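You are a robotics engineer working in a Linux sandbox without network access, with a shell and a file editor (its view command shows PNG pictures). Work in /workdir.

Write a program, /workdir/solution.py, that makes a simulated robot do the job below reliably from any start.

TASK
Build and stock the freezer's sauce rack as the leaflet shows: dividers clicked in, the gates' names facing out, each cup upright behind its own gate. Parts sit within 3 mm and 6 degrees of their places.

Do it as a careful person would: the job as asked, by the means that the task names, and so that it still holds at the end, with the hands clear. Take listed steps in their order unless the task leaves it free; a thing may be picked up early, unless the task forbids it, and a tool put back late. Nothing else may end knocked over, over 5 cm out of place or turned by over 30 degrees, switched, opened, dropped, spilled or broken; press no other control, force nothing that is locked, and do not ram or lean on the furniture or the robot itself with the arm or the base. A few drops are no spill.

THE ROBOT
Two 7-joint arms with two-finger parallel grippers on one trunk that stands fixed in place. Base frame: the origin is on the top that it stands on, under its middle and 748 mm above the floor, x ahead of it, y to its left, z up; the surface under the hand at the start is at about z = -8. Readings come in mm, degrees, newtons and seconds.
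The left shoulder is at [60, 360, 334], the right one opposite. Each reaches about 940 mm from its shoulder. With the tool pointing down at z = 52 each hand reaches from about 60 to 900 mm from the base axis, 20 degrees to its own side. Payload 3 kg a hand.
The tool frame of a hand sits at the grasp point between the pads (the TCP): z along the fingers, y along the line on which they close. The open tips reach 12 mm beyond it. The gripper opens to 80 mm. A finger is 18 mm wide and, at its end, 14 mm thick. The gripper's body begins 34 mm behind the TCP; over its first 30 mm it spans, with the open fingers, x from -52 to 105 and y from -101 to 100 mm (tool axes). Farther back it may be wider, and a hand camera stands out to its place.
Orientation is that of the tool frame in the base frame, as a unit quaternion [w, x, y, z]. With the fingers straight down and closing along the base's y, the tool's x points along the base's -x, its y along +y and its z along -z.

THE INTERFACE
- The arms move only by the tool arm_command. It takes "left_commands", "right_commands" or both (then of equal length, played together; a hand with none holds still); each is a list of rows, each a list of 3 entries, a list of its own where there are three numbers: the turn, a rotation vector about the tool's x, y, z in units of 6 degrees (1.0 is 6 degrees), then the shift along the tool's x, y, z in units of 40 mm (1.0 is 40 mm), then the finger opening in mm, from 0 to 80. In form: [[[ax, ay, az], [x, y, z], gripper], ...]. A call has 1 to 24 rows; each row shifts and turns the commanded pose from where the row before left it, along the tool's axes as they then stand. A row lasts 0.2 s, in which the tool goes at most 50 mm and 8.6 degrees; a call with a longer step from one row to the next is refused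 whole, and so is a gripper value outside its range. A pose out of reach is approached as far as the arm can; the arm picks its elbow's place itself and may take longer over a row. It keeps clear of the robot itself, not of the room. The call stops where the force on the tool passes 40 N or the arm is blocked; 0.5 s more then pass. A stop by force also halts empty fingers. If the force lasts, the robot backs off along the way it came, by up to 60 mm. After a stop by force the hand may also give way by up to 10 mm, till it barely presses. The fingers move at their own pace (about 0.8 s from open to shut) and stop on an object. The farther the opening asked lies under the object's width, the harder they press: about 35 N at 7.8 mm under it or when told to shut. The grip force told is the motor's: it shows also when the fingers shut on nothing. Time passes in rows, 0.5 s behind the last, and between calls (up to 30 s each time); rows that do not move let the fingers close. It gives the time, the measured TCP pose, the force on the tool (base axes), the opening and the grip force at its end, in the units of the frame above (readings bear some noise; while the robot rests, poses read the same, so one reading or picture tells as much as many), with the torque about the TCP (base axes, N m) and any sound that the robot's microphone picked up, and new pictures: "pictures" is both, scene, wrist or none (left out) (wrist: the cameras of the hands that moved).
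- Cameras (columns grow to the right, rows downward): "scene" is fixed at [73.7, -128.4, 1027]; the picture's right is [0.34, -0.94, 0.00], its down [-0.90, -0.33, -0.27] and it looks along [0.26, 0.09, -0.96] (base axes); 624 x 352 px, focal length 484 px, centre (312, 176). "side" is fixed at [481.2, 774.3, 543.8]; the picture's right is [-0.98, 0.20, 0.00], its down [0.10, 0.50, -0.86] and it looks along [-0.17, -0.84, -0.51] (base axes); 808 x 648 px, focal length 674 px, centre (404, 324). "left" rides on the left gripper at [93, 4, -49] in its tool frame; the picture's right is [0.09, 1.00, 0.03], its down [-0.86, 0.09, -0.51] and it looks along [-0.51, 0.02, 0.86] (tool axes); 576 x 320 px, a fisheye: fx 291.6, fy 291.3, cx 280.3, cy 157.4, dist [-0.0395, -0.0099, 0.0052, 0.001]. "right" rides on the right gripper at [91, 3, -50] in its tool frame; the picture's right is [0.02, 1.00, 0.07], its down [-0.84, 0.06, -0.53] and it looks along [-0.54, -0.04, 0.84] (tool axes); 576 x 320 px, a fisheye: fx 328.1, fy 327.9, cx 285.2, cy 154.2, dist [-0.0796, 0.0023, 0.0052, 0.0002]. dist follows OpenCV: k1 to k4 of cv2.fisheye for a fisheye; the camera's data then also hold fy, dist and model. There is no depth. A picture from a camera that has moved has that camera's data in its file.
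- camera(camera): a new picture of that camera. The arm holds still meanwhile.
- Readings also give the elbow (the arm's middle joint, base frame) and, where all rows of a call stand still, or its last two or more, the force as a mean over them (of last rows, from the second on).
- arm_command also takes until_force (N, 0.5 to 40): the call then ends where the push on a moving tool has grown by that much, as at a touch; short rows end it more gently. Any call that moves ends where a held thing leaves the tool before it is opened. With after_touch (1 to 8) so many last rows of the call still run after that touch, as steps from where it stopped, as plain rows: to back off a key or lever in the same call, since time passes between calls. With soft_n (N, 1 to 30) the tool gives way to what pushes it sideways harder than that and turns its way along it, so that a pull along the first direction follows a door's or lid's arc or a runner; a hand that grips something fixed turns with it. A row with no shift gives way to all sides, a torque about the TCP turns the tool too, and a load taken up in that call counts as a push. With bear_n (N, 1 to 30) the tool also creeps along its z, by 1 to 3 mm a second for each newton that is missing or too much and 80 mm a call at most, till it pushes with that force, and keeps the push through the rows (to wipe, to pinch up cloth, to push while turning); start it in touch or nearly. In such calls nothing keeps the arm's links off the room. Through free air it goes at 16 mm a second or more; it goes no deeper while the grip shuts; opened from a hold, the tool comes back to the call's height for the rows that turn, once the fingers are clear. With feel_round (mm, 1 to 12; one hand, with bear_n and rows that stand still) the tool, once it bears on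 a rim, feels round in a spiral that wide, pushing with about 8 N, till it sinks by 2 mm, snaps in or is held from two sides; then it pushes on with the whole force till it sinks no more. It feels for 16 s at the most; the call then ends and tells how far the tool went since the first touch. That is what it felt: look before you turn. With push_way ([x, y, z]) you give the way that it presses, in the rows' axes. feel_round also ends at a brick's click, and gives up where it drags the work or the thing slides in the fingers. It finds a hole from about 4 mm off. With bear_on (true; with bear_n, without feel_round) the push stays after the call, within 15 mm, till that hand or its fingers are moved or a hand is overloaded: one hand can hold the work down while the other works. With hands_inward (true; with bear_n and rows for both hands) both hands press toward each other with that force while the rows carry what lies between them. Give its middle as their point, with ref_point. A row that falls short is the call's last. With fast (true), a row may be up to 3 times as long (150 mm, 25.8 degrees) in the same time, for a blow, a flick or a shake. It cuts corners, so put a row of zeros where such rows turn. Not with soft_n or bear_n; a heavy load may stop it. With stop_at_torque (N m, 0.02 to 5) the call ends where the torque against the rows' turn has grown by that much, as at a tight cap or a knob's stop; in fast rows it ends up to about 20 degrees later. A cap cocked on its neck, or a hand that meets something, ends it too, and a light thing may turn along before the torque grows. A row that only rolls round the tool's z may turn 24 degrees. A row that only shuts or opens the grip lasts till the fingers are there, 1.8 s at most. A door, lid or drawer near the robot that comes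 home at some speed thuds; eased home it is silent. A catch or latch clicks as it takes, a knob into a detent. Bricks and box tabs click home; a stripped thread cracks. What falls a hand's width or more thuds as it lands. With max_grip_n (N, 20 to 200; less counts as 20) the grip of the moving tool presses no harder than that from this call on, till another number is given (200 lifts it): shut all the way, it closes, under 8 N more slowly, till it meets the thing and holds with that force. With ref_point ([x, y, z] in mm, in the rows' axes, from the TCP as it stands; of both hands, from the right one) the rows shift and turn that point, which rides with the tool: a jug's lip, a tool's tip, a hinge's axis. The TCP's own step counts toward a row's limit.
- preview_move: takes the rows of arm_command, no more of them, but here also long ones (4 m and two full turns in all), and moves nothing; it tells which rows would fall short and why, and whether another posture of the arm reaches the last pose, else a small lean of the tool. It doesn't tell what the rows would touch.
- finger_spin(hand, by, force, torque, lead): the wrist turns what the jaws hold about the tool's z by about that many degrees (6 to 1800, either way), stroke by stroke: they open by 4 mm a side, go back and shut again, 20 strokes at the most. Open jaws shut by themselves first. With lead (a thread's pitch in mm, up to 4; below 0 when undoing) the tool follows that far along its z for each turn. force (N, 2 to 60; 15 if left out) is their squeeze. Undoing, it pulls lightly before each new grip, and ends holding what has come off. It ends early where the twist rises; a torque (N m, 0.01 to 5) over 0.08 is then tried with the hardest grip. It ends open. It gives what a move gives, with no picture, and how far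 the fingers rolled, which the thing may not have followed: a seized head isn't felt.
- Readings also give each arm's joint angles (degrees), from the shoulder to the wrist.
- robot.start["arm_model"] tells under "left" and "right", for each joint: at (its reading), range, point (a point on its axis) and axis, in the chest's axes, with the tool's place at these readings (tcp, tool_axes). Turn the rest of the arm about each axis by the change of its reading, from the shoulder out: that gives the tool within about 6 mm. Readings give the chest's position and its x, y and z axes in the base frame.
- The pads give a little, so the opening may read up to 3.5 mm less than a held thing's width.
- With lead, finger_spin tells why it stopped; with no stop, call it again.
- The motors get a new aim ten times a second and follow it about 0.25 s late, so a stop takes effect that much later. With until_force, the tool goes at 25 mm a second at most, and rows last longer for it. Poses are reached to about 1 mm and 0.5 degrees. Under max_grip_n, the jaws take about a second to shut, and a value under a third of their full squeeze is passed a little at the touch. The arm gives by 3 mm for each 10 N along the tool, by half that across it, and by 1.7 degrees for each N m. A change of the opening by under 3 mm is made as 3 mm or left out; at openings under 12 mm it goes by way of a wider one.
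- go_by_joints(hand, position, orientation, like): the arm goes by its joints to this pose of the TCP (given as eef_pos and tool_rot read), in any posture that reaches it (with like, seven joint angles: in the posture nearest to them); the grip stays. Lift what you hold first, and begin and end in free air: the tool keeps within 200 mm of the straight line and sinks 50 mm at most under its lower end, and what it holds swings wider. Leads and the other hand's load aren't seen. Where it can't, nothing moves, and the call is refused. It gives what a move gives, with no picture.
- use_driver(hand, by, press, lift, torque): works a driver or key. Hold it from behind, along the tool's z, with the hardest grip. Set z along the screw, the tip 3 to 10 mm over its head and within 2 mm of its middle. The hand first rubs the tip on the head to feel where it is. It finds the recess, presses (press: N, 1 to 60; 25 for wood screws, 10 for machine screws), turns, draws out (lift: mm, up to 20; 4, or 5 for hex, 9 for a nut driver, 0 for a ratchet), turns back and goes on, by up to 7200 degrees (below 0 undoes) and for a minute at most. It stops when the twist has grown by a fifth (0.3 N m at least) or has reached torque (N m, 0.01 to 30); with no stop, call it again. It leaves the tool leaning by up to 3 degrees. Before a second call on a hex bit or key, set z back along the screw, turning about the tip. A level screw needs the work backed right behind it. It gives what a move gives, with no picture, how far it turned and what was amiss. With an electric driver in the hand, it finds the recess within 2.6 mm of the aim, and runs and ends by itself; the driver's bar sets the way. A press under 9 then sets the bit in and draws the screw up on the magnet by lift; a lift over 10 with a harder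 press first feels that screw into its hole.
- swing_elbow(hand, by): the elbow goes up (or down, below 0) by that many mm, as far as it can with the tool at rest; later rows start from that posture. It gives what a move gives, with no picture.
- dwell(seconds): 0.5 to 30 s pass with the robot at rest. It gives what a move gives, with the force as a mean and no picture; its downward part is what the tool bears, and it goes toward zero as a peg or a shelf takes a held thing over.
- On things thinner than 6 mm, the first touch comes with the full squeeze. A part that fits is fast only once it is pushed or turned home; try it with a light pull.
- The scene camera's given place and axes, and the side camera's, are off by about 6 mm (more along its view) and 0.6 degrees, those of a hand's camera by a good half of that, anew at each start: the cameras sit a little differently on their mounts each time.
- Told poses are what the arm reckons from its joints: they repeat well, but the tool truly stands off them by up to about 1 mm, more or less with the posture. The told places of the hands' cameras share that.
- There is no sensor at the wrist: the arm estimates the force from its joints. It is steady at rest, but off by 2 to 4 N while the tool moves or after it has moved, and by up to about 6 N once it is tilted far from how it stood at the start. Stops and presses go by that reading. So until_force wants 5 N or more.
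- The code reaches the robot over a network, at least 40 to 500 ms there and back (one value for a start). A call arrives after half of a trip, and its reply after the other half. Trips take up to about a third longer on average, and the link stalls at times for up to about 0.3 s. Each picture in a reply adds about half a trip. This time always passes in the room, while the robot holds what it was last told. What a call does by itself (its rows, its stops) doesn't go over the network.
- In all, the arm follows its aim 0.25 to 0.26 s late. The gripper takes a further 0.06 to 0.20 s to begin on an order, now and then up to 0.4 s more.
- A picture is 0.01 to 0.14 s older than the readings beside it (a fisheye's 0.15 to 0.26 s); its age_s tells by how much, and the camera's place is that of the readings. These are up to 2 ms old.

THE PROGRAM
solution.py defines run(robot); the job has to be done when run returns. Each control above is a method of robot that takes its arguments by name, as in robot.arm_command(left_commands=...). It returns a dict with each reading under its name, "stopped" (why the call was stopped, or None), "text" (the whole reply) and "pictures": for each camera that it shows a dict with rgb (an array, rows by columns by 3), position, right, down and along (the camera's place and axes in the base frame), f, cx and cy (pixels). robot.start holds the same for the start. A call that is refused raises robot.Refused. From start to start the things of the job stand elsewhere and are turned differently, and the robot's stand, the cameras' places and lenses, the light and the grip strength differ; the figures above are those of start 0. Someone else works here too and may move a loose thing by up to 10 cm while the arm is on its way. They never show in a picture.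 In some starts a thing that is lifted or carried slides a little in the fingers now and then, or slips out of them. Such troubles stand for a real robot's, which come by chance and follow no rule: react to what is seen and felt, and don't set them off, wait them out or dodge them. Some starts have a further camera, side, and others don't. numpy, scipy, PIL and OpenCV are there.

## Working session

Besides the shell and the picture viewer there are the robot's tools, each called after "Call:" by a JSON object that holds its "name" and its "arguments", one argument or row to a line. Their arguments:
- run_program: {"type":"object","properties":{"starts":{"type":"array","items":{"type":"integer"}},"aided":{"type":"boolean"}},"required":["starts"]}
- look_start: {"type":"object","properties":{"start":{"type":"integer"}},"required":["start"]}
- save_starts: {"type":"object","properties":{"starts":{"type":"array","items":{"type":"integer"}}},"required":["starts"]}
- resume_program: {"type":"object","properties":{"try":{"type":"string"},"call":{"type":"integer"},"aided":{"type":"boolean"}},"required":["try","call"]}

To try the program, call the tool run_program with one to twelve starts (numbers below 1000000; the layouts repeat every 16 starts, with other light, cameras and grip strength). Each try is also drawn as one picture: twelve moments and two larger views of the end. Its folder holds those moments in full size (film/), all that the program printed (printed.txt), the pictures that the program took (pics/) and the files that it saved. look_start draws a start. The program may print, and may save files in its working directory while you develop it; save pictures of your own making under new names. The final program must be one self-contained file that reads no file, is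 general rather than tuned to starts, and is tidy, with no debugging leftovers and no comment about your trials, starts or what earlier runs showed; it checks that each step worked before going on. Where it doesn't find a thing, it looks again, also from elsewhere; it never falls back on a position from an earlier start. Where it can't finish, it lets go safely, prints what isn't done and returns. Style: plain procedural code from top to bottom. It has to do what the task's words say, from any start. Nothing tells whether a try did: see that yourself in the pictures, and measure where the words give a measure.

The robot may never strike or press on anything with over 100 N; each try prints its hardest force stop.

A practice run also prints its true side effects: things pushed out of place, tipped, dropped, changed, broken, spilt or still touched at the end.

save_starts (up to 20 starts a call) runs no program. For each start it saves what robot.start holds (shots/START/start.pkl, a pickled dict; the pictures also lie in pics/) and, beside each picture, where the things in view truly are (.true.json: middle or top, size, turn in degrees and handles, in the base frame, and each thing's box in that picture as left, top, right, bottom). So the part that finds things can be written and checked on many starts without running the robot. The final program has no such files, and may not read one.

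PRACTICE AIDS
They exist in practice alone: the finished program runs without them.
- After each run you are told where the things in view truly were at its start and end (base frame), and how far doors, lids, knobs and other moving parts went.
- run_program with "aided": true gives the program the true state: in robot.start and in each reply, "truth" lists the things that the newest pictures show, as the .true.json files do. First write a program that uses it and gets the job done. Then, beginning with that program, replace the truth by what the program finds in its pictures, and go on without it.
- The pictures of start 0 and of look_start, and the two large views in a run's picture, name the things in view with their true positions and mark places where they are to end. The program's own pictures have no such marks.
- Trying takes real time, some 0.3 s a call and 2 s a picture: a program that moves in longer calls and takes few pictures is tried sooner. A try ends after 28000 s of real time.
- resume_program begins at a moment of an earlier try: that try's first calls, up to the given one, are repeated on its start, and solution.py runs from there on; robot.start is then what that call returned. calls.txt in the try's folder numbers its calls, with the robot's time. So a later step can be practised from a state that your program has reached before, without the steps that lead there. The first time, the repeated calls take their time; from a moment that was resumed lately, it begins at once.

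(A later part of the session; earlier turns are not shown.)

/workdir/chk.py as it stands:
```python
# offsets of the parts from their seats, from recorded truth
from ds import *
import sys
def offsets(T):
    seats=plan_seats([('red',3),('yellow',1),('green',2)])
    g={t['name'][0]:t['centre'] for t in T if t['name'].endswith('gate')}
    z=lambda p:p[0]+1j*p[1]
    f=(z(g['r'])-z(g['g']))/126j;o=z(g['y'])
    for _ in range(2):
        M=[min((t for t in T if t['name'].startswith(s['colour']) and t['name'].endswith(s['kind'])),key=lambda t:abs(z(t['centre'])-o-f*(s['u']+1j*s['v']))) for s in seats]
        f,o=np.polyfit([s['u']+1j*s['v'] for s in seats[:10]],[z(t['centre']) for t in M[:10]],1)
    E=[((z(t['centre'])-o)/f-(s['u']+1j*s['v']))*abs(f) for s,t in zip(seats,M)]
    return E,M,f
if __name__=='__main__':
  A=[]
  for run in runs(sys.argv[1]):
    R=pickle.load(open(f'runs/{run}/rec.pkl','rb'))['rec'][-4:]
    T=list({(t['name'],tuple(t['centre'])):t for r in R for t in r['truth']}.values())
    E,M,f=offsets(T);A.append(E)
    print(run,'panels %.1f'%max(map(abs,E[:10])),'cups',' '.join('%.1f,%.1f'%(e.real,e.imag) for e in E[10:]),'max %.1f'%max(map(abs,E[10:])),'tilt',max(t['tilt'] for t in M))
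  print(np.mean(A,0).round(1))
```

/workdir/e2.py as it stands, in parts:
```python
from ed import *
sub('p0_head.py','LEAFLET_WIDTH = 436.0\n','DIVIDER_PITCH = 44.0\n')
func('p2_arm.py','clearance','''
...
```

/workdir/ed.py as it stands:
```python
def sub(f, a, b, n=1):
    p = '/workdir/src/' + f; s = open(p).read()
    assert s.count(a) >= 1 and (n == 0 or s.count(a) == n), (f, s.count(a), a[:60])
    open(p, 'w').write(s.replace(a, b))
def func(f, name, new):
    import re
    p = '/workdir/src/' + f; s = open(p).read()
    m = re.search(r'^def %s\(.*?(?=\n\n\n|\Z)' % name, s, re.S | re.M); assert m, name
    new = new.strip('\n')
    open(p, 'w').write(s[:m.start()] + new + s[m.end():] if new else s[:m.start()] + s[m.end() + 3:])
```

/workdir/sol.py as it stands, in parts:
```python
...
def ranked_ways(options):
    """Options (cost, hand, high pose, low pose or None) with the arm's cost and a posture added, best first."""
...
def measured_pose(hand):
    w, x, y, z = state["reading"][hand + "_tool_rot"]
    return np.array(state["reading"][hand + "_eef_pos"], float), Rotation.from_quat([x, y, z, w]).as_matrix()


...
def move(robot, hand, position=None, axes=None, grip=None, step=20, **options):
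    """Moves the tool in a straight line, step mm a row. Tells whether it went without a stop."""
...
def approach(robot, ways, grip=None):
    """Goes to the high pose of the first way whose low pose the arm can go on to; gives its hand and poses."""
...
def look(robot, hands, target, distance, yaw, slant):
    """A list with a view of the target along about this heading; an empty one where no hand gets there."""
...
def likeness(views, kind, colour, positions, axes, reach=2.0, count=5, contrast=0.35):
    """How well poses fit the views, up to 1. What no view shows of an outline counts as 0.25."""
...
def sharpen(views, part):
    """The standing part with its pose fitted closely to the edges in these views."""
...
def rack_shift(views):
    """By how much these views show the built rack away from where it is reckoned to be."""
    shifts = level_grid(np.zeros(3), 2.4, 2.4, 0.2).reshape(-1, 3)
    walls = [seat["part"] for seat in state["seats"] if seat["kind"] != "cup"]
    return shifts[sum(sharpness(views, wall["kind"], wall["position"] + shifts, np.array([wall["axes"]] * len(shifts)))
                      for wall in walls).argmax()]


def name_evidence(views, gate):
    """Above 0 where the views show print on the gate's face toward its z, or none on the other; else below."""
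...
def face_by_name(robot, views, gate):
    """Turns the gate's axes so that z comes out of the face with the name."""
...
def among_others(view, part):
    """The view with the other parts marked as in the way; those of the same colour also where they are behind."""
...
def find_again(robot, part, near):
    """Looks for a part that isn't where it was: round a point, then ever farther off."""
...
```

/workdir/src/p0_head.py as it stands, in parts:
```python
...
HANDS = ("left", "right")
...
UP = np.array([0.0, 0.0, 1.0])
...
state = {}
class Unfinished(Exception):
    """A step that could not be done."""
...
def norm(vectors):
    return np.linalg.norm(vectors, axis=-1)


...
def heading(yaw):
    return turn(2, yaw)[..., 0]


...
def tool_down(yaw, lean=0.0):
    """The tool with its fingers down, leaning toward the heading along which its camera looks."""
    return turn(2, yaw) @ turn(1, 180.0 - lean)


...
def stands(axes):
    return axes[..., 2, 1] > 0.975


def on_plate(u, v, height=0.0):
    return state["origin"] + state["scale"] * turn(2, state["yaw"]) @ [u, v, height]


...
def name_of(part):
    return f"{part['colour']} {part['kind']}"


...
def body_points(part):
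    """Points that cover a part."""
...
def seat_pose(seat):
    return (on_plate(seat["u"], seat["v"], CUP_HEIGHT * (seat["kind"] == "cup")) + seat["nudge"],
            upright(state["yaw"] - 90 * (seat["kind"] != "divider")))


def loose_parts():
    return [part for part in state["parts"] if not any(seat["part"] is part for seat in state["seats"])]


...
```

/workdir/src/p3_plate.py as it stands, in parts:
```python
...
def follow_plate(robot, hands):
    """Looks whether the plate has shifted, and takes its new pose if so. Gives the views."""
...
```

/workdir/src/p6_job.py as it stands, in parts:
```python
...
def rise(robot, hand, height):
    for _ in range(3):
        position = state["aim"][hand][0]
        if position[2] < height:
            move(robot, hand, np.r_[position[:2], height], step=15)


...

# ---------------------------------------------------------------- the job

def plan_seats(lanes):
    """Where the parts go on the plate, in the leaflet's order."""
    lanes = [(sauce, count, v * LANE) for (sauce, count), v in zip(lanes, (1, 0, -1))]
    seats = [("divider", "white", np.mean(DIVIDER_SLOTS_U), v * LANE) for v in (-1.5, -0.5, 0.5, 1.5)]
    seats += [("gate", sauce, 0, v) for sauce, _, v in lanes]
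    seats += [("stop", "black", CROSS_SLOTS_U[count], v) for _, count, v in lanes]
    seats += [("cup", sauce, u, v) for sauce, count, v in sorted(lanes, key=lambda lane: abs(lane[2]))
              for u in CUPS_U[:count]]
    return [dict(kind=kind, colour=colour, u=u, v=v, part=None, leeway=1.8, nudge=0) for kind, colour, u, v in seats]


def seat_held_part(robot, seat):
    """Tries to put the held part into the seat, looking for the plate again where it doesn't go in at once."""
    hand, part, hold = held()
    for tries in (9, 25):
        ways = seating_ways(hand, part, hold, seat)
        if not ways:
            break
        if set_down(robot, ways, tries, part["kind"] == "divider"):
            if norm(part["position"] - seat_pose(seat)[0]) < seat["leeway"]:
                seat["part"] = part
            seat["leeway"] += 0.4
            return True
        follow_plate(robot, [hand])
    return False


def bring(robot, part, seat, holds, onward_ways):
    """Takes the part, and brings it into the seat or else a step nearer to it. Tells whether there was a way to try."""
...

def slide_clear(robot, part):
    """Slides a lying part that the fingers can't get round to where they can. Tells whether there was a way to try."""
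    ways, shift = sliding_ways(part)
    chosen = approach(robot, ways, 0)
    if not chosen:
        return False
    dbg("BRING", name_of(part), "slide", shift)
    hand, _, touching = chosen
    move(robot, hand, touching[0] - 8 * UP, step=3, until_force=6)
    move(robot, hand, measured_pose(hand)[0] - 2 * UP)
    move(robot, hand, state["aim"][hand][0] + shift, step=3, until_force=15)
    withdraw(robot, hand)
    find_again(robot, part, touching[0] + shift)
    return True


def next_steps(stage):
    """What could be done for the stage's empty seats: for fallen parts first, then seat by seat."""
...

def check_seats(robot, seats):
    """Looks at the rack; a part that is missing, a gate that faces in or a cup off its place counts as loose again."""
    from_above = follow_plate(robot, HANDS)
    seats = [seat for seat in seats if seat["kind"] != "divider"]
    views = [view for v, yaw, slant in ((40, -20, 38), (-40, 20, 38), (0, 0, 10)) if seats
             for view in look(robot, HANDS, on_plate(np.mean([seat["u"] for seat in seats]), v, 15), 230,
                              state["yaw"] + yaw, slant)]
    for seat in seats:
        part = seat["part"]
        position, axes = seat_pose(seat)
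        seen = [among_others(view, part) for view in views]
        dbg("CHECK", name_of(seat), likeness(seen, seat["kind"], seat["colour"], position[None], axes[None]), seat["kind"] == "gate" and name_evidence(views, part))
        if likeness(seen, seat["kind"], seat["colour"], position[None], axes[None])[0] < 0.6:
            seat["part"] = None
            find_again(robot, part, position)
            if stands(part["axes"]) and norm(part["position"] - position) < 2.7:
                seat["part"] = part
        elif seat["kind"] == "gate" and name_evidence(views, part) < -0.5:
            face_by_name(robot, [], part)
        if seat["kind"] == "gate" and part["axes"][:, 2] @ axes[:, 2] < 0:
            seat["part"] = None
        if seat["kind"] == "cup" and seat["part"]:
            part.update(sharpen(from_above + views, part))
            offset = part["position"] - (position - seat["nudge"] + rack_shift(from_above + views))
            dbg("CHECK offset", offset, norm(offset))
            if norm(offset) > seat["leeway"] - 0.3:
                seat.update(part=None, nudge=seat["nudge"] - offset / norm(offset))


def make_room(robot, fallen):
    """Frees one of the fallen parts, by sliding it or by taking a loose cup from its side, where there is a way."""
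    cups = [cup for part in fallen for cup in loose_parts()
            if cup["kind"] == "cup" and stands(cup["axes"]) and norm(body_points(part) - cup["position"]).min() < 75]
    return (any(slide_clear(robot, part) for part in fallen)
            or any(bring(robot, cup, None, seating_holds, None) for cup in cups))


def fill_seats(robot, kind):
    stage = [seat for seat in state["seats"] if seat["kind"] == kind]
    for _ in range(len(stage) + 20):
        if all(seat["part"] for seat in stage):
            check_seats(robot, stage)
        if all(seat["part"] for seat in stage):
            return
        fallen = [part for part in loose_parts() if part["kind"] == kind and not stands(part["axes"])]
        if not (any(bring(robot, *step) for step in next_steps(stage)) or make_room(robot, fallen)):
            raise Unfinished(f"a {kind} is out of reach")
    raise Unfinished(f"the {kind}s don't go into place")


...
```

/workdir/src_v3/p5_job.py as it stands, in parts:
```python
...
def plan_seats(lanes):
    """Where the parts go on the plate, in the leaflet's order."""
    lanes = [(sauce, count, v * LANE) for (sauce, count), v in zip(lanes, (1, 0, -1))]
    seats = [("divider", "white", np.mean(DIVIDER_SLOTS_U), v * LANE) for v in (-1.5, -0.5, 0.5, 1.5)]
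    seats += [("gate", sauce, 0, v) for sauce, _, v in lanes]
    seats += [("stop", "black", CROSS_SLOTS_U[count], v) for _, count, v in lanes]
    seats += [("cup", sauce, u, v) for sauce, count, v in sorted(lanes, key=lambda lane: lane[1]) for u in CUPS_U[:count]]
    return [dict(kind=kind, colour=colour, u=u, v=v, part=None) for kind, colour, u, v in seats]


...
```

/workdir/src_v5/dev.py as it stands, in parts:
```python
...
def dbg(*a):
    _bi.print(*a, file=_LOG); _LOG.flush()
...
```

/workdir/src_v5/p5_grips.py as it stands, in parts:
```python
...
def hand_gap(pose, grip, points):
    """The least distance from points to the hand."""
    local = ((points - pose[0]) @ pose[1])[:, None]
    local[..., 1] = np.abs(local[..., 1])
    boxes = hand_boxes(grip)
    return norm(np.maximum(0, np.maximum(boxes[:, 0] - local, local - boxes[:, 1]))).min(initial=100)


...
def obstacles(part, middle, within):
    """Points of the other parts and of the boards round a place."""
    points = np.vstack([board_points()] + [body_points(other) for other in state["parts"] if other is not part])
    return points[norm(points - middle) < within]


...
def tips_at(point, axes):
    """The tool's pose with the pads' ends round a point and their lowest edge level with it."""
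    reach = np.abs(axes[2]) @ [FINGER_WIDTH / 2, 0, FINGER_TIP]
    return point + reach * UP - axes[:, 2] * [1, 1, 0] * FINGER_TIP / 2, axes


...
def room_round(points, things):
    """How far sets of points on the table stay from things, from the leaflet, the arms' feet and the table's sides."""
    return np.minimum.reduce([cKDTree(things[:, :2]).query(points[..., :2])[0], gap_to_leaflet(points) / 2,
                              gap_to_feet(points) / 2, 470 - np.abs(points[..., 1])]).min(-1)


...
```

```bash
cd /workdir && python3 - <<'P'
from ed import *
sub('p0_head.py',''' + seat["nudge"],''',''',''')
sub('p6_job.py','part=None, leeway=1.8, nudge=0)','part=None)')
func('p5_grips.py','sliding_ways','''
def touching_ways(part, point):
    """Ways to set the shut fingertips on a point of the part."""
    options = []
    for yaw, lean in product(range(0, 360, 30), (0, 15, -20, -40)):
        position, axes = tips_at(point, tool_down(yaw, lean))
        if hand_gap((position, axes), 0, obstacles(part, point, 150)) > 2:
            above = (np.r_[position[:2], state["clutter_z"] + 35], axes)
            options += [(abs(lean), hand, above, (position, axes)) for hand in HANDS]
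    return ranked_ways(options)


def freeing_shift(part):
    """The short slide that takes a lying part to where there is most room."""
    points, things = body_points(part), obstacles(part, 0, np.inf)
    shifts = 30 * heading(np.arange(0, 360, 15))
    rooms = [room_round(points + share * shifts[:, None], things) for share in (0.3, 0.6, 1)]
    return shifts[np.sqrt(np.maximum(0, rooms)).sum(0).argmax()]
''')
func('p6_job.py','slide_clear','')
sub('p6_job.py','''# ---------------------------------------------------------------- the job
''','''def slide(robot, part, point, shift):
    """Sets the shut fingertips lightly on a point of the part, and slides it. Tells whether there was a way to try."""
    chosen = approach(robot, touching_ways(part, point), 0)
    if not chosen:
        return False
    dbg("BRING", name_of(part), "slide", shift)
    hand, above, touching = chosen
    if move(robot, hand, touching[0] + 8 * UP, step=4, until_force=8):
        move(robot, hand, touching[0] - 8 * UP, step=1.2, until_force=6)
    move(robot, hand, measured_pose(hand)[0] - 1.8 * UP)
    move(robot, hand, state["aim"][hand][0] + shift, step=2, until_force=15)
    rise(robot, hand, above[0][2])
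    part["position"] = part["position"] + shift
    return True


def centre_cup(robot, cup, place):
    """Slides a cup that stands off its place onto it. Tells whether it did."""
    return norm(place - cup["position"]) > 1.5 and slide(robot, cup, cup["position"], place - cup["position"])


# ---------------------------------------------------------------- the job
''')
sub('p6_job.py','''            if norm(part["position"] - seat_pose(seat)[0]) < seat["leeway"]:
                seat["part"] = part
            seat["leeway"] += 0.4
''','''            seat["part"] = part
            if part["kind"] == "cup":
                centre_cup(robot, part, seat_pose(seat)[0])
''')
func('p6_job.py','check_seats','''
def confirm_seated(robot, views, seat):
    """A part that doesn't show in its seat, or a gate whose name faces in, counts as loose again."""
    part, (position, axes) = seat["part"], seat_pose(seat)
    seen = [among_others(view, part) for view in views]
    dbg("CHECK", name_of(seat), likeness(seen, seat["kind"], seat["colour"], position[None], axes[None]), seat["kind"] == "gate" and name_evidence(views, part))
    if likeness(seen, part["kind"], part["colour"], position[None], axes[None])[0] < 0.6:
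        seat["part"] = None
        find_again(robot, part, position)
        if stands(part["axes"]) and norm(part["position"] - position) < (7 if part["kind"] == "cup" else 2.7):
            seat["part"], part["position"][2] = part, position[2]
    elif part["kind"] == "gate" and name_evidence(views, part) < -0.5:
        face_by_name(robot, [], part)
    if part["kind"] == "gate" and part["axes"][:, 2] @ axes[:, 2] < 0:
        seat["part"] = None


def check_seats(robot, stage):
    """Looks at the rack, and centres the cups against its walls. Tells whether all was in order."""
    from_above = follow_plate(robot, HANDS)
    if stage[0]["kind"] == "divider":
        return True
    middle = np.mean([seat["u"] for seat in stage])
    views = [view for v, yaw, slant in ((40, -20, 38), (-40, 20, 38), (0, 0, 10))
             for view in look(robot, HANDS, on_plate(middle, v, 15), 230, state["yaw"] + yaw, slant)]
    for seat in stage:
        confirm_seated(robot, views, seat)
    if not all(seat["part"] for seat in stage):
        return False
    slid = []
    for seat in stage:
        if seat["kind"] == "cup":
            seat["part"].update(sharpen(from_above + views, seat["part"]))
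            dbg("CHECK offset", seat["part"]["position"] - seat_pose(seat)[0] - rack_shift(from_above + views))
            slid.append(centre_cup(robot, seat["part"], seat_pose(seat)[0] + rack_shift(from_above + views)))
    return not any(slid)
''')
func('p6_job.py','make_room','''
def make_room(robot, kind):
    """Frees a fallen part, by sliding it or by taking a loose cup from its side. Tells whether there was a way to try."""
    for part in loose_parts():
        if part["kind"] == kind and not stands(part["axes"]):
            if slide(robot, part, body_points(part).mean(0), freeing_shift(part)):
                find_again(robot, part, body_points(part).mean(0))
                return True
            cups = [cup for cup in loose_parts() if cup["kind"] == "cup" and stands(cup["axes"])
                    and norm(body_points(part) - cup["position"]).min() < 75]
            if any(bring(robot, cup, None, seating_holds, None) for cup in cups):
                return True
    return False
''')
func('p6_job.py','fill_seats','''
def fill_seats(robot, kind):
    stage = [seat for seat in state["seats"] if seat["kind"] == kind]
    for _ in range(len(stage) + 24):
        if all(seat["part"] for seat in stage):
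            if check_seats(robot, stage):
                return
        elif not (any(bring(robot, *step) for step in next_steps(stage)) or make_room(robot, kind)):
            raise Unfinished(f"a {kind} is out of reach")
    raise Unfinished(f"the {kind}s don't go into place")
''')
P
./b.sh; cat ev.py
```

```text
# ev.py RUN [from to]: condensed events
import sys,re,pickle,numpy as np
run=sys.argv[1];a,b=map(int,sys.argv[2:4]) if len(sys.argv)>2 else (0,99999)
R={r['n']:r for r in pickle.load(open(f'runs/{run}/rec.pkl','rb'))['rec']}
out=[];last=None;n=0;cam=None;line=''
for l in open(f'runs/{run}/log.txt'):
    m=re.match(r'(\d+) ',l)
    if m:n=int(m[1])
    if not a<=n<=b:continue
    if ' camera ' in l:cam=n
    if l.startswith('SEEN'):
        m=re.match(r"SEEN \('(\w+) (\w+)', '(\w+)', array\((.*?)\), array\((.*?)\), np.float64\((.*?)\)",l)
        if not m: line+=' S-';continue
        p=np.array(eval(m[4]));y=np.array(eval(m[5]));c=p+y*{'cup':-20,'gate':11,'stop':18,'divider':10.5}[m[2]]
        T=[t for k in R if cam-15<=k<=cam for t in R[k]['truth'] or [] if t['name'].startswith(m[1]) and t['name'].endswith(m[2])]
        t=min(T,key=lambda t:np.linalg.norm(t['centre']-c)) if T else None
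        line+=f" S{cam}({m[1][0]}{m[3][0]} {float(m[6]):.2f} t{np.degrees(np.arccos(np.clip(y[2],-1,1))):.0f}"+(f"/{t['tilt']} e{np.linalg.norm(t['centre']-c):.0f})" if t else f' {c.round().astype(int).tolist()})');last=None
    elif 'PRACTICE' in l: line+=' DROP'+l.split()[5]
    elif l.startswith('BRING'): line+=f'\n{n} '+l[6:].strip();last=None
    elif l.startswith('CHECK'): w=l.split();line+=f' C{w[1][0]}{w[2][0]}{w[3]}{w[-1][:4] if w[2]=="gate" else ""}'
    elif l.startswith(('PRINT','Trace')): line+='\n'+l.strip()[:150]
    else:
        if 'left the tool' in l: line+=f' SLIP{n}'
        if 'REFUSED' in l: line+=' R'
        if re.search(r'passed 40|blocked|over 40',l): line+=f' FORCE{n}'
        ph=next((k for k in('find_again','hand_over','lay_down','pick_up','follow_plate','set_down','check_seats') if k in l),None)
        if ph=='pick_up' and last!=ph and run<'016': line+='\n'
        if ph and ph!=last and ph!='find_again': line+=f' {ph.split("_")[0]}{n}'
        last=ph or last
        if 'close_on' in l: line+=' o'+re.search(r' o ([\d.]+)',l)[1]
        if 'snap' in l: line+=' snap'
print('\n'.join(l for l in line.split('\n') if len(sys.argv)>2 or re.search(r' S\d|DROP|hand|lay|PRINT|Trace|FORCE| R|SLIP| C..\[',l)))
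```

Call:
{"name": "run_program", "arguments": {
  "starts": [52,53,54,55,56,57,58,59,60,61],
  "aided": true
}}

```text
start 52: the program ran to its end; ended at 888 s after 556 calls; force stops 0; side effects: none; picture: runs/025_start52/film.png
truly, at the start (base frame, mm): red marinara gate middle [511.0, -138.0, 17.0], turned 107.0 degrees; black back stop middle [455.0, -154.0, 24.0], turned -73.0 degrees; red marinara cup middle [346.0, -148.0, 12.0], turned -52.0 degrees; red marinara cup middle [179.0, -186.0, 12.0], turned -74.0 degrees; red marinara cup middle [373.0, -352.0, 12.0], turned -111.0 degrees; yellow alfredo gate middle [477.0, -229.0, 17.0], turned 106.0 degrees; black back stop middle [533.0, -212.0, 24.0], turned -70.0 degrees; yellow alfredo cup middle [392.0, -217.0, 12.0], turned 76.0 degrees; green pesto gate middle [556.0, -287.0, 17.0], turned -70.0 degrees; black back stop middle [500.0, -304.0, 24.0], turned -77.0 degrees; green pesto cup middle [223.0, -271.0, 12.0], turned -50.0 degrees; green pesto cup middle [231.0, -370.0, 12.0], turned -161.0 degrees; white divider middle [260.0, 346.0, 16.0], turned 142.0 degrees; white divider middle [296.0, 319.0, 16.0], turned 142.0 degrees; white divider middle [331.0, 291.0, 16.0], turned 142.0 degrees; white divider middle [367.0, 264.0, 16.0], turned 142.0 degrees
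truly, at the end (base frame, mm): red marinara gate middle [238.0, 72.0, 16.0], turned -81.0 degrees; black back stop middle [412.0, 102.0, 23.0], turned -80.0 degrees; red marinara cup middle [269.0, 77.0, 25.0], turned 35.0 degrees; red marinara cup middle [325.0, 86.0, 25.0], turned -21.0 degrees; red marinara cup middle [380.0, 96.0, 25.0], turned 83.0 degrees; yellow alfredo gate middle [249.0, 9.0, 16.0], turned -81.0 degrees; black back stop middle [310.0, 19.0, 23.0], turned -80.0 degrees; yellow alfredo cup middle [279.0, 14.0, 25.0], turned 61.0 degrees; green pesto gate middle [259.0, -55.0, 16.0], turned -80.0 degrees; black back stop middle [377.0, -35.0, 23.0], turned -80.0 degrees; green pesto cup middle [290.0, -51.0, 25.0], turned -19.0 degrees; green pesto cup middle [346.0, -40.0, 25.0], turned -115.0 degrees; white divider middle [327.0, 120.0, 16.0], turned 100.0 degrees; white divider middle [338.0, 56.0, 16.0], turned 100.0 degrees; white divider middle [348.0, -7.0, 16.0], turned 100.0 degrees; white divider middle [359.0, -71.0, 16.0], turned 100.0 degrees

start 53: the program ran to its end; ended at 918 s after 604 calls; force stops 0; side effects: none; picture: runs/025_start53/film.png
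truly, at the start (base frame, mm): red marinara gate middle [405.0, -292.0, 18.0], turned -96.0 degrees; black back stop middle [462.0, -298.0, 25.0], turned -96.0 degrees; red marinara cup middle [156.0, -102.0, 13.0], turned -82.0 degrees; red marinara cup middle [330.0, -283.0, 13.0], turned -103.0 degrees; red marinara cup middle [175.0, -453.0, 13.0], turned -165.0 degrees; yellow alfredo gate middle [389.0, -442.0, 18.0], turned 84.0 degrees; black back stop middle [397.0, -367.0, 25.0], turned 84.0 degrees; yellow alfredo cup middle [289.0, -360.0, 13.0], turned -89.0 degrees; green pesto gate middle [445.0, -448.0, 18.0], turned -96.0 degrees; black back stop middle [454.0, -373.0, 25.0], turned 84.0 degrees; green pesto cup middle [117.0, -188.0, 13.0], turned -88.0 degrees; green pesto cup middle [306.0, -446.0, 13.0], turned -111.0 degrees; white divider middle [384.0, 279.0, 18.0], turned 83.0 degrees; white divider middle [379.0, 236.0, 18.0], turned 83.0 degrees; white divider middle [374.0, 193.0, 18.0], turned 83.0 degrees; white divider middle [369.0, 149.0, 18.0], turned 83.0 degrees
truly, at the end (base frame, mm): red marinara gate middle [225.0, -41.0, 18.0], turned -77.0 degrees; black back stop middle [391.0, -2.0, 25.0], turned -77.0 degrees; red marinara cup middle [255.0, -34.0, 27.0], turned -83.0 degrees; red marinara cup middle [308.0, -23.0, 27.0], turned -57.0 degrees; red marinara cup middle [361.0, -10.0, 27.0], turned -152.0 degrees; yellow alfredo gate middle [239.0, -102.0, 18.0], turned -77.0 degrees; black back stop middle [299.0, -88.0, 25.0], turned 103.0 degrees; yellow alfredo cup middle [269.0, -95.0, 27.0], turned -126.0 degrees; green pesto gate middle [254.0, -163.0, 18.0], turned -77.0 degrees; black back stop middle [366.0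, -137.0, 25.0], turned 103.0 degrees; green pesto cup middle [282.0, -156.0, 27.0], turned -95.0 degrees; green pesto cup middle [337.0, -144.0, 27.0], turned -78.0 degrees; white divider middle [308.0, 10.0, 17.0], turned 103.0 degrees; white divider middle [323.0, -50.0, 17.0], turned 103.0 degrees; white divider middle [337.0, -111.0, 17.0], turned 103.0 degrees; white divider middle [351.0, -172.0, 17.0], turned 103.0 degrees

start 54: the program ran to its end; ended at 881 s after 514 calls; force stops 0; side effects: none; picture: runs/025_start54/film.png
truly, at the start (base frame, mm): red marinara gate middle [562.0, -234.0, 25.0], turned -108.0 degrees; black back stop middle [586.0, -160.0, 32.0], turned 72.0 degrees; red marinara cup middle [292.0, -227.0, 20.0], turned -78.0 degrees; red marinara cup middle [186.0, -79.0, 20.0], turned -41.0 degrees; red marinara cup middle [360.0, -144.0, 20.0], turned -33.0 degrees; yellow alfredo gate middle [483.0, -291.0, 25.0], turned -108.0 degrees; black back stop middle [530.0, -142.0, 32.0], turned 72.0 degrees; yellow alfredo cup middle [230.0, -261.0, 20.0], turned 4.0 degrees; green pesto gate middle [506.0, -216.0, 25.0], turned -108.0 degrees; black back stop middle [538.0, -308.0, 32.0], turned 72.0 degrees; green pesto cup middle [365.0, -216.0, 20.0], turned -95.0 degrees; green pesto cup middle [323.0, -347.0, 20.0], turned 36.0 degrees; white divider middle [288.0, 373.0, 24.0], turned 116.0 degrees; white divider middle [308.0, 332.0, 24.0], turned 116.0 degrees; white divider middle [327.0, 292.0, 24.0], turned 116.0 degrees; white divider middle [347.0, 252.0, 24.0], turned 116.0 degrees
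truly, at the end (base frame, mm): red marinara gate middle [245.0, 62.0, 24.0], turned -80.0 degrees; black back stop middle [318.0, 10.0, 32.0], turned 100.0 degrees; red marinara cup middle [387.0, 87.0, 34.0], turned -105.0 degrees; red marinara cup middle [276.0, 68.0, 34.0], turned 34.0 degrees; red marinara cup middle [331.0, 78.0, 34.0], turned -42.0 degrees; yellow alfredo gate middle [257.0, -2.0, 24.0], turned -80.0 degrees; black back stop middle [418.0, 93.0, 32.0], turned 101.0 degrees; yellow alfredo cup middle [287.0, 4.0, 34.0], turned -25.0 degrees; green pesto gate middle [268.0, -64.0, 24.0], turned -80.0 degrees; black back stop middle [385.0, -43.0, 32.0], turned 100.0 degrees; green pesto cup middle [298.0, -59.0, 34.0], turned -56.0 degrees; green pesto cup middle [355.0, -49.0, 34.0], turned 120.0 degrees; white divider middle [333.0, 110.0, 24.0], turned 100.0 degrees; white divider middle [345.0, 47.0, 24.0], turned 100.0 degrees; white divider middle [356.0, -16.0, 24.0], turned 100.0 degrees; white divider middle [368.0, -79.0, 24.0], turned 100.0 degrees

start 55: the program ran to its end; ended at 902 s after 554 calls; force stops 1, the hardest at 40 N; side effects: none; picture: runs/025_start55/film.png
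truly, at the start (base frame, mm): red marinara gate middle [428.0, -341.0, 18.0], turned 97.0 degrees; black back stop middle [476.0, -260.0, 25.0], turned 97.0 degrees; red marinara cup middle [288.0, -259.0, 14.0], turned -80.0 degrees; red marinara cup middle [236.0, -359.0, 14.0], turned -83.0 degrees; red marinara cup middle [150.0, -478.0, 14.0], turned 105.0 degrees; yellow alfredo gate middle [493.0, -409.0, 18.0], turned 97.0 degrees; black back stop middle [484.0, -334.0, 25.0], turned 97.0 degrees; yellow alfredo cup middle [284.0, -458.0, 14.0], turned 23.0 degrees; green pesto gate middle [420.0, -266.0, 18.0], turned -83.0 degrees; black back stop middle [437.0, -415.0, 25.0], turned 97.0 degrees; green pesto cup middle [342.0, -359.0, 14.0], turned -93.0 degrees; green pesto cup middle [198.0, -275.0, 14.0], turned -106.0 degrees; white divider middle [305.0, 277.0, 18.0], turned 91.0 degrees; white divider middle [306.0, 234.0, 18.0], turned 91.0 degrees; white divider middle [307.0, 191.0, 18.0], turned 91.0 degrees; white divider middle [307.0, 148.0, 18.0], turned 91.0 degrees
truly, at the end (base frame, mm): red marinara gate middle [242.0, -26.0, 18.0], turned -90.0 degrees; black back stop middle [412.0, -27.0, 25.0], turned 90.0 degrees; red marinara cup middle [272.0, -26.0, 27.0], turned -71.0 degrees; red marinara cup middle [328.0, -27.0, 27.0], turned -132.0 degrees; red marinara cup middle [381.0, -26.0, 27.0], turned 124.0 degrees; yellow alfredo gate middle [242.0, -88.0, 18.0], turned -90.0 degrees; black back stop middle [302.0, -88.0, 25.0], turned 90.0 degrees; yellow alfredo cup middle [271.0, -88.0, 27.0], turned 43.0 degrees; green pesto gate middle [242.0, -150.0, 18.0], turned -90.0 degrees; black back stop middle [357.0, -151.0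, 25.0], turned 90.0 degrees; green pesto cup middle [327.0, -151.0, 27.0], turned 176.0 degrees; green pesto cup middle [271.0, -150.0, 27.0], turned -110.0 degrees; white divider middle [335.0, 4.0, 17.0], turned 90.0 degrees; white divider middle [334.0, -58.0, 17.0], turned 90.0 degrees; white divider middle [334.0, -120.0, 17.0], turned 90.0 degrees; white divider middle [334.0, -182.0, 17.0], turned 90.0 degrees

start 56: the program ran to its end; ended at 1089 s after 554 calls; force stops 0; side effects: none; picture: runs/025_start56/film.png
truly, at the start (base frame, mm): red marinara gate middle [485.0, -246.0, 16.0], turned 115.0 degrees; black back stop middle [517.0, -315.0, 23.0], turned -65.0 degrees; red marinara cup middle [288.0, -364.0, 11.0], turned -95.0 degrees; red marinara cup middle [283.0, -469.0, 11.0], turned -131.0 degrees; red marinara cup middle [214.0, -404.0, 11.0], turned -54.0 degrees; yellow alfredo gate middle [549.0, -384.0, 16.0], turned 115.0 degrees; black back stop middle [569.0, -291.0, 23.0], turned -65.0 degrees; yellow alfredo cup middle [447.0, -312.0, 11.0], turned -14.0 degrees; green pesto gate middle [537.0, -222.0, 16.0], turned -65.0 degrees; black back stop middle [601.0, -360.0, 23.0], turned 115.0 degrees; green pesto cup middle [185.0, -267.0, 11.0], turned -76.0 degrees; green pesto cup middle [312.0, -277.0, 11.0], turned -95.0 degrees; white divider middle [274.0, 310.0, 15.0], turned 100.0 degrees; white divider middle [282.0, 267.0, 15.0], turned 100.0 degrees; white divider middle [290.0, 224.0, 15.0], turned 100.0 degrees; white divider middle [297.0, 181.0, 15.0], turned 100.0 degrees
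truly, at the end (base frame, mm): red marinara gate middle [239.0, -7.0, 15.0], turned -82.0 degrees; black back stop middle [308.0, -60.0, 23.0], turned -81.0 degrees; red marinara cup middle [269.0, -4.0, 24.0], turned -180.0 degrees; red marinara cup middle [324.0, 4.0, 24.0], turned -101.0 degrees; red marinara cup middle [378.0, 12.0, 24.0], turned -9.0 degrees; yellow alfredo gate middle [248.0, -69.0, 15.0], turned -82.0 degrees; black back stop middle [408.0, 17.0, 23.0], turned 98.0 degrees; yellow alfredo cup middle [278.0, -66.0, 24.0], turned -37.0 degrees; green pesto gate middle [257.0, -131.0, 15.0], turned -82.0 degrees; black back stop middle [372.0, -115.0, 23.0], turned 98.0 degrees; green pesto cup middle [342.0, -118.0, 24.0], turned -116.0 degrees; green pesto cup middle [288.0, -127.0, 24.0], turned -87.0 degrees; white divider middle [326.0, 37.0, 15.0], turned 98.0 degrees; white divider middle [335.0, -25.0, 15.0], turned 98.0 degrees; white divider middle [344.0, -87.0, 15.0], turned 98.0 degrees; white divider middle [353.0, -148.0, 15.0], turned 98.0 degrees

start 57: the program ran to its end; ended at 944 s after 532 calls; force stops 0; side effects: none; picture: runs/025_start57/film.png
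truly, at the start (base frame, mm): red marinara gate middle [479.0, -175.0, 24.0], turned -83.0 degrees; black back stop middle [440.0, -340.0, 31.0], turned -87.0 degrees; red marinara cup middle [337.0, -266.0, 19.0], turned 36.0 degrees; red marinara cup middle [333.0, -191.0, 19.0], turned -119.0 degrees; red marinara cup middle [299.0, -400.0, 19.0], turned -156.0 degrees; yellow alfredo gate middle [430.0, -261.0, 24.0], turned -86.0 degrees; black back stop middle [420.0, -183.0, 31.0], turned -83.0 degrees; yellow alfredo cup middle [197.0, -332.0, 19.0], turned -91.0 degrees; green pesto gate middle [489.0, -254.0, 24.0], turned -82.0 degrees; black back stop middle [499.0, -332.0, 31.0], turned 97.0 degrees; green pesto cup middle [263.0, -213.0, 19.0], turned -56.0 degrees; green pesto cup middle [170.0, -114.0, 19.0], turned -83.0 degrees; white divider middle [396.0, 371.0, 23.0], turned 73.0 degrees; white divider middle [382.0, 327.0, 23.0], turned 73.0 degrees; white divider middle [368.0, 284.0, 23.0], turned 73.0 degrees; white divider middle [355.0, 240.0, 23.0], turned 73.0 degrees
truly, at the end (base frame, mm): red marinara gate middle [227.0, 46.0, 23.0], turned -84.0 degrees; black back stop middle [297.0, -12.0, 31.0], turned -84.0 degrees; red marinara cup middle [315.0, 56.0, 33.0], turned -17.0 degrees; red marinara cup middle [259.0, 49.0, 33.0], turned -106.0 degrees; red marinara cup middle [372.0, 61.0, 33.0], turned -49.0 degrees; yellow alfredo gate middle [234.0, -19.0, 23.0], turned -84.0 degrees; black back stop middle [404.0, 65.0, 31.0], turned -84.0 degrees; yellow alfredo cup middle [266.0, -14.0, 33.0], turned -144.0 degrees; green pesto gate middle [241.0, -83.0, 23.0], turned -84.0 degrees; black back stop middle [361.0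, -70.0, 31.0], turned 97.0 degrees; green pesto cup middle [329.0, -75.0, 33.0], turned 0.0 degrees; green pesto cup middle [272.0, -81.0, 33.0], turned -133.0 degrees; white divider middle [320.0, 89.0, 23.0], turned 96.0 degrees; white divider middle [327.0, 24.0, 23.0], turned 96.0 degrees; white divider middle [334.0, -41.0, 23.0], turned 96.0 degrees; white divider middle [341.0, -106.0, 23.0], turned 96.0 degrees

start 58: the program ran to its end; ended at 984 s after 569 calls; force stops 0; side effects: none; picture: runs/025_start58/film.png
truly, at the start (base frame, mm): red marinara gate middle [474.0, -311.0, 24.0], turned 96.0 degrees; black back stop middle [482.0, -390.0, 31.0], turned 96.0 degrees; red marinara cup middle [269.0, -293.0, 19.0], turned -83.0 degrees; red marinara cup middle [191.0, -155.0, 19.0], turned -59.0 degrees; red marinara cup middle [362.0, -198.0, 19.0], turned -65.0 degrees; yellow alfredo gate middle [524.0, -225.0, 24.0], turned 96.0 degrees; black back stop middle [533.0, -304.0, 31.0], turned -80.0 degrees; yellow alfredo cup middle [211.0, -412.0, 19.0], turned -118.0 degrees; green pesto gate middle [465.0, -232.0, 24.0], turned 97.0 degrees; black back stop middle [542.0, -384.0, 31.0], turned 93.0 degrees; green pesto cup middle [370.0, -282.0, 19.0], turned -112.0 degrees; green pesto cup middle [321.0, -429.0, 19.0], turned -77.0 degrees; white divider middle [352.0, 283.0, 23.0], turned 85.0 degrees; white divider middle [348.0, 238.0, 23.0], turned 85.0 degrees; white divider middle [344.0, 192.0, 23.0], turned 85.0 degrees; white divider middle [340.0, 146.0, 23.0], turned 85.0 degrees
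truly, at the end (base frame, mm): red marinara gate middle [261.0, 35.0, 23.0], turned -87.0 degrees; black back stop middle [328.0, -28.0, 31.0], turned 93.0 degrees; red marinara cup middle [407.0, 42.0, 33.0], turned -40.0 degrees; red marinara cup middle [292.0, 35.0, 33.0], turned -69.0 degrees; red marinara cup middle [350.0, 39.0, 33.0], turned -9.0 degrees; yellow alfredo gate middle [264.0, -31.0, 23.0], turned -87.0 degrees; black back stop middle [440.0, 44.0, 31.0], turned 93.0 degrees; yellow alfredo cup middle [296.0, -30.0, 33.0], turned -168.0 degrees; green pesto gate middle [268.0, -97.0, 23.0], turned -87.0 degrees; black back stop middle [389.0, -90.0, 31.0], turned 93.0 degrees; green pesto cup middle [299.0, -96.0, 33.0], turned -143.0 degrees; green pesto cup middle [358.0, -92.0, 33.0], turned -55.0 degrees; white divider middle [356.0, 73.0, 23.0], turned 93.0 degrees; white divider middle [360.0, 7.0, 23.0], turned 93.0 degrees; white divider middle [364.0, -59.0, 23.0], turned 93.0 degrees; white divider middle [367.0, -125.0, 23.0], turned 93.0 degrees

start 59: the program ran to its end; ended at 808 s after 508 calls; force stops 0; side effects: none; picture: runs/025_start59/film.png
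truly, at the start (base frame, mm): red marinara gate middle [423.0, -191.0, 15.0], turned 123.0 degrees; black back stop middle [457.0, -346.0, 22.0], turned 119.0 degrees; red marinara cup middle [251.0, -281.0, 10.0], turned -71.0 degrees; red marinara cup middle [301.0, -203.0, 10.0], turned -92.0 degrees; red marinara cup middle [260.0, -407.0, 10.0], turned -66.0 degrees; yellow alfredo gate middle [416.0, -284.0, 15.0], turned -58.0 degrees; black back stop middle [463.0, -253.0, 22.0], turned -57.0 degrees; yellow alfredo cup middle [172.0, -118.0, 10.0], turned -112.0 degrees; green pesto gate middle [376.0, -221.0, 15.0], turned -57.0 degrees; black back stop middle [503.0, -316.0, 22.0], turned -57.0 degrees; green pesto cup middle [356.0, -424.0, 10.0], turned -103.0 degrees; green pesto cup middle [318.0, -332.0, 10.0], turned -85.0 degrees; white divider middle [296.0, 315.0, 14.0], turned 70.0 degrees; white divider middle [282.0, 275.0, 14.0], turned 70.0 degrees; white divider middle [268.0, 234.0, 14.0], turned 70.0 degrees; white divider middle [253.0, 194.0, 14.0], turned 70.0 degrees
truly, at the end (base frame, mm): red marinara gate middle [219.0, 15.0, 14.0], turned -84.0 degrees; black back stop middle [284.0, -39.0, 21.0], turned 96.0 degrees; red marinara cup middle [301.0, 24.0, 23.0], turned 38.0 degrees; red marinara cup middle [247.0, 19.0, 23.0], turned -115.0 degrees; red marinara cup middle [355.0, 30.0, 23.0], turned 90.0 degrees; yellow alfredo gate middle [225.0, -46.0, 14.0], turned -83.0 degrees; black back stop middle [385.0, 33.0, 21.0], turned 96.0 degrees; yellow alfredo cup middle [254.0, -42.0, 23.0], turned -28.0 degrees; green pesto gate middle [232.0, -107.0, 14.0], turned -84.0 degrees; black back stop middle [345.0, -94.0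, 21.0], turned -84.0 degrees; green pesto cup middle [315.0, -98.0, 23.0], turned -88.0 degrees; green pesto cup middle [261.0, -103.0, 23.0], turned -138.0 degrees; white divider middle [305.0, 55.0, 14.0], turned 96.0 degrees; white divider middle [312.0, -6.0, 14.0], turned 96.0 degrees; white divider middle [319.0, -66.0, 14.0], turned 96.0 degrees; white divider middle [325.0, -127.0, 14.0], turned 96.0 degrees

start 60: the program ran to its end; ended at 873 s after 509 calls; force stops 0; side effects: none; picture: runs/025_start60/film.png
truly, at the start (base frame, mm): red marinara gate middle [451.0, -243.0, 22.0], turned 104.0 degrees; black back stop middle [524.0, -303.0, 29.0], turned 106.0 degrees; red marinara cup middle [185.0, -329.0, 17.0], turned -62.0 degrees; red marinara cup middle [160.0, -121.0, 17.0], turned -109.0 degrees; red marinara cup middle [280.0, -392.0, 17.0], turned -46.0 degrees; yellow alfredo gate middle [487.0, -156.0, 22.0], turned 101.0 degrees; black back stop middle [469.0, -317.0, 29.0], turned 104.0 degrees; yellow alfredo cup middle [324.0, -162.0, 17.0], turned -81.0 degrees; green pesto gate middle [506.0, -229.0, 22.0], turned -73.0 degrees; black back stop middle [432.0, -169.0, 29.0], turned 104.0 degrees; green pesto cup middle [251.0, -239.0, 17.0], turned -105.0 degrees; green pesto cup middle [340.0, -261.0, 17.0], turned -60.0 degrees; white divider middle [360.0, 359.0, 21.0], turned 55.0 degrees; white divider middle [335.0, 323.0, 21.0], turned 55.0 degrees; white divider middle [310.0, 288.0, 21.0], turned 55.0 degrees; white divider middle [285.0, 252.0, 21.0], turned 55.0 degrees
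truly, at the end (base frame, mm): red marinara gate middle [242.0, 60.0, 21.0], turned -81.0 degrees; black back stop middle [376.0, -46.0, 29.0], turned 99.0 degrees; red marinara cup middle [381.0, 80.0, 30.0], turned -51.0 degrees; red marinara cup middle [272.0, 64.0, 30.0], turned -138.0 degrees; red marinara cup middle [327.0, 72.0, 30.0], turned -88.0 degrees; yellow alfredo gate middle [252.0, -3.0, 21.0], turned -81.0 degrees; black back stop middle [312.0, 7.0, 29.0], turned 99.0 degrees; yellow alfredo cup middle [282.0, 2.0, 30.0], turned -53.0 degrees; green pesto gate middle [262.0, -64.0, 21.0], turned -81.0 degrees; black back stop middle [411.0, 86.0, 29.0], turned 99.0 degrees; green pesto cup middle [292.0, -60.0, 30.0], turned -98.0 degrees; green pesto cup middle [346.0, -52.0, 30.0], turned -5.0 degrees; white divider middle [329.0, 105.0, 21.0], turned 99.0 degrees; white divider middle [339.0, 43.0, 21.0], turned 99.0 degrees; white divider middle [349.0, -19.0, 21.0], turned 99.0 degrees; white divider middle [359.0, -81.0, 21.0], turned 99.0 degrees

start 61: the program ran to its end; ended at 974 s after 551 calls; force stops 0; side effects: none; picture: runs/025_start61/film.png
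truly, at the start (base frame, mm): red marinara gate middle [533.0, -256.0, 24.0], turned -73.0 degrees; black back stop middle [453.0, -198.0, 32.0], turned 107.0 degrees; red marinara cup middle [357.0, -162.0, 19.0], turned 115.0 degrees; red marinara cup middle [129.0, -168.0, 19.0], turned -101.0 degrees; red marinara cup middle [421.0, -363.0, 19.0], turned -67.0 degrees; yellow alfredo gate middle [557.0, -332.0, 24.0], turned 107.0 degrees; black back stop middle [476.0, -274.0, 32.0], turned -73.0 degrees; yellow alfredo cup middle [305.0, -416.0, 19.0], turned -82.0 degrees; green pesto gate middle [510.0, -180.0, 24.0], turned -76.0 degrees; black back stop middle [500.0, -350.0, 32.0], turned 110.0 degrees; green pesto cup middle [178.0, -307.0, 19.0], turned 140.0 degrees; green pesto cup middle [368.0, -277.0, 19.0], turned -83.0 degrees; white divider middle [301.0, 356.0, 24.0], turned 98.0 degrees; white divider middle [308.0, 311.0, 24.0], turned 98.0 degrees; white divider middle [314.0, 265.0, 24.0], turned 98.0 degrees; white divider middle [321.0, 220.0, 24.0], turned 98.0 degrees
truly, at the end (base frame, mm): red marinara gate middle [205.0, 42.0, 24.0], turned -75.0 degrees; black back stop middle [378.0, 88.0, 31.0], turned 105.0 degrees; red marinara cup middle [292.0, 65.0, 33.0], turned 104.0 degrees; red marinara cup middle [236.0, 49.0, 33.0], turned -149.0 degrees; red marinara cup middle [348.0, 79.0, 33.0], turned 60.0 degrees; yellow alfredo gate middle [222.0, -22.0, 24.0], turned -75.0 degrees; black back stop middle [284.0, -5.0, 31.0], turned -75.0 degrees; yellow alfredo cup middle [253.0, -14.0, 33.0], turned -160.0 degrees; green pesto gate middle [239.0, -86.0, 24.0], turned -75.0 degrees; black back stop middle [356.0,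 -54.0, 31.0], turned 105.0 degrees; green pesto cup middle [326.0, -63.0, 33.0], turned 36.0 degrees; green pesto cup middle [270.0, -76.0, 33.0], turned -98.0 degrees; white divider middle [291.0, 98.0, 23.0], turned 105.0 degrees; white divider middle [308.0, 35.0, 23.0], turned 105.0 degrees; white divider middle [324.0, -29.0, 23.0], turned 105.0 degrees; white divider middle [341.0, -92.0, 23.0], turned 105.0 degrees
```

```bash
cd /workdir; python3 chk.py '025*'; for r in runs/025*; do echo "== $r $(grep -c leant $r/log.txt) slides: $(grep -c 'BRING.*slide' $r/log.txt) $(cat $r/printed.txt)"; python3 ev.py $(basename $r) | grep -E " S[0-9]|hand|lay|FORCE| R|SLIP" | sed 's/ C..\[[^ ]*//g' | cut -c1-200; done; grep -h "CHECK [a-z]* [a-z]* \[" runs/025*/log.txt | awk '{print $3,$4}' | sort | awk '!s[$1]++'
```

```text
025_start52 panels 0.6 cups -0.4,0.2 0.1,-0.6 0.1,-1.0 -0.8,-0.2 -0.3,-1.2 -0.0,0.4 max 1.2 tilt 0
025_start53 panels 0.7 cups 0.1,0.1 0.5,0.1 -0.4,-1.3 -0.8,-0.8 -1.2,0.2 0.1,-0.7 max 1.4 tilt 0
025_start54 panels 0.7 cups -0.4,-0.1 0.2,0.7 -0.3,0.7 -0.0,-0.5 -0.9,0.1 0.6,-0.2 max 0.9 tilt 0
025_start55 panels 0.6 cups -1.2,0.4 -0.5,0.2 0.9,-0.4 -0.8,0.8 -0.8,0.5 0.6,-0.2 max 1.2 tilt 0
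025_start56 panels 1.0 cups -0.1,-1.3 -0.1,-1.1 0.5,-1.1 0.1,-0.9 1.1,-0.5 0.8,0.6 max 1.3 tilt 0
025_start57 panels 0.7 cups 0.6,1.3 0.4,-0.5 -0.6,0.4 -0.7,-0.7 -0.6,-0.8 -0.7,-0.9 max 1.4 tilt 0
025_start58 panels 0.6 cups -0.1,-0.6 -0.6,-1.3 -0.4,-0.4 -1.2,-0.5 -0.6,-0.7 0.6,0.1 max 1.4 tilt 0
025_start59 panels 0.7 cups -0.7,0.7 -1.0,1.0 -0.5,0.0 0.0,0.1 -0.4,0.5 0.1,-0.5 max 1.4 tilt 0
025_start60 panels 0.6 cups -0.0,-0.3 -0.2,-0.2 0.3,-0.9 -0.3,-1.5 0.1,-0.4 -0.4,-0.9 max 1.5 tilt 0
025_start61 panels 0.8 cups 0.2,-0.4 -0.0,-0.8 0.5,0.3 0.4,-0.6 0.8,1.0 0.5,-0.8 max 1.3 tilt 0
[-0.1-0.j  -0.1-0.1j  0. -0.1j -0.2-0.1j -0. +0.2j -0.1-0.1j  0. +0.j   0.2-0.j   0.1+0.2j  0.1+0.1j -0.2+0.j  -0.1-0.3j -0. -0.4j -0.4-0.5j -0.3-0.1j  0.2-0.3j]
== runs/025_start52 0 slides: 0 
374 red cup seat seat l pick375 o0.0 S399(rc 0.95 t0/0 e1) S411(rc 0.98 t0/0 e1)
== runs/025_start53 0 slides: 3 
281 black stop seat seat r pick282 o3.8 set287 follow295 check299 S320(bs 0.60 t0/0 e1) S329(bs 0.70 t0/0 e1)
456 green cup seat seat l pick457 o0.0 S484(gc 0.92 t0/0 e1) S497(gc 0.98 t0/0 e1)
== runs/025_start54 0 slides: 0 
410 green cup seat seat l pick411 o0.0 S438(gc 0.86 t0/0 e1) S447(gc 0.95 t0/0 e1)
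== runs/025_start55 0 slides: 1 
322 yellow cup seat seat r pick323 o49.1 set334 R
== runs/025_start56 0 slides: 1 
285 black stop seat seat r pick286 o3.8 set291 follow299 check303 S322(bs 0.78 t0/0 e1) S331(bs 0.79 t0/0 e1)
== runs/025_start57 0 slides: 0 
322 yellow cup fetc stan l pick323 o52.4 set334 S356(yc 0.71 t0/0 e1) S369(yc 0.80 t0/0 e1)
== runs/025_start58 0 slides: 2 
== runs/025_start59 0 slides: 0 
290 black stop seat seat r pick291 o3.8 set296 follow304 check308 S329(bs 0.79 t0/0 e1) S340(bs 0.65 t0/0 e1)
== runs/025_start60 0 slides: 0 
354 red cup seat seat l pick355 o50.0 set366 R R R R R
== runs/025_start61 0 slides: 0 
384 red cup seat seat r pick385 o53.3 SLIP395 S407(rc 1.07 t0/0 e2) S416(rc 1.10 t0/0 e2)
444 green cup seat seat l pick445 o53.3 set456 R R R R R R R
cup [0.73]
gate [0.69]
stop [0.43]
```

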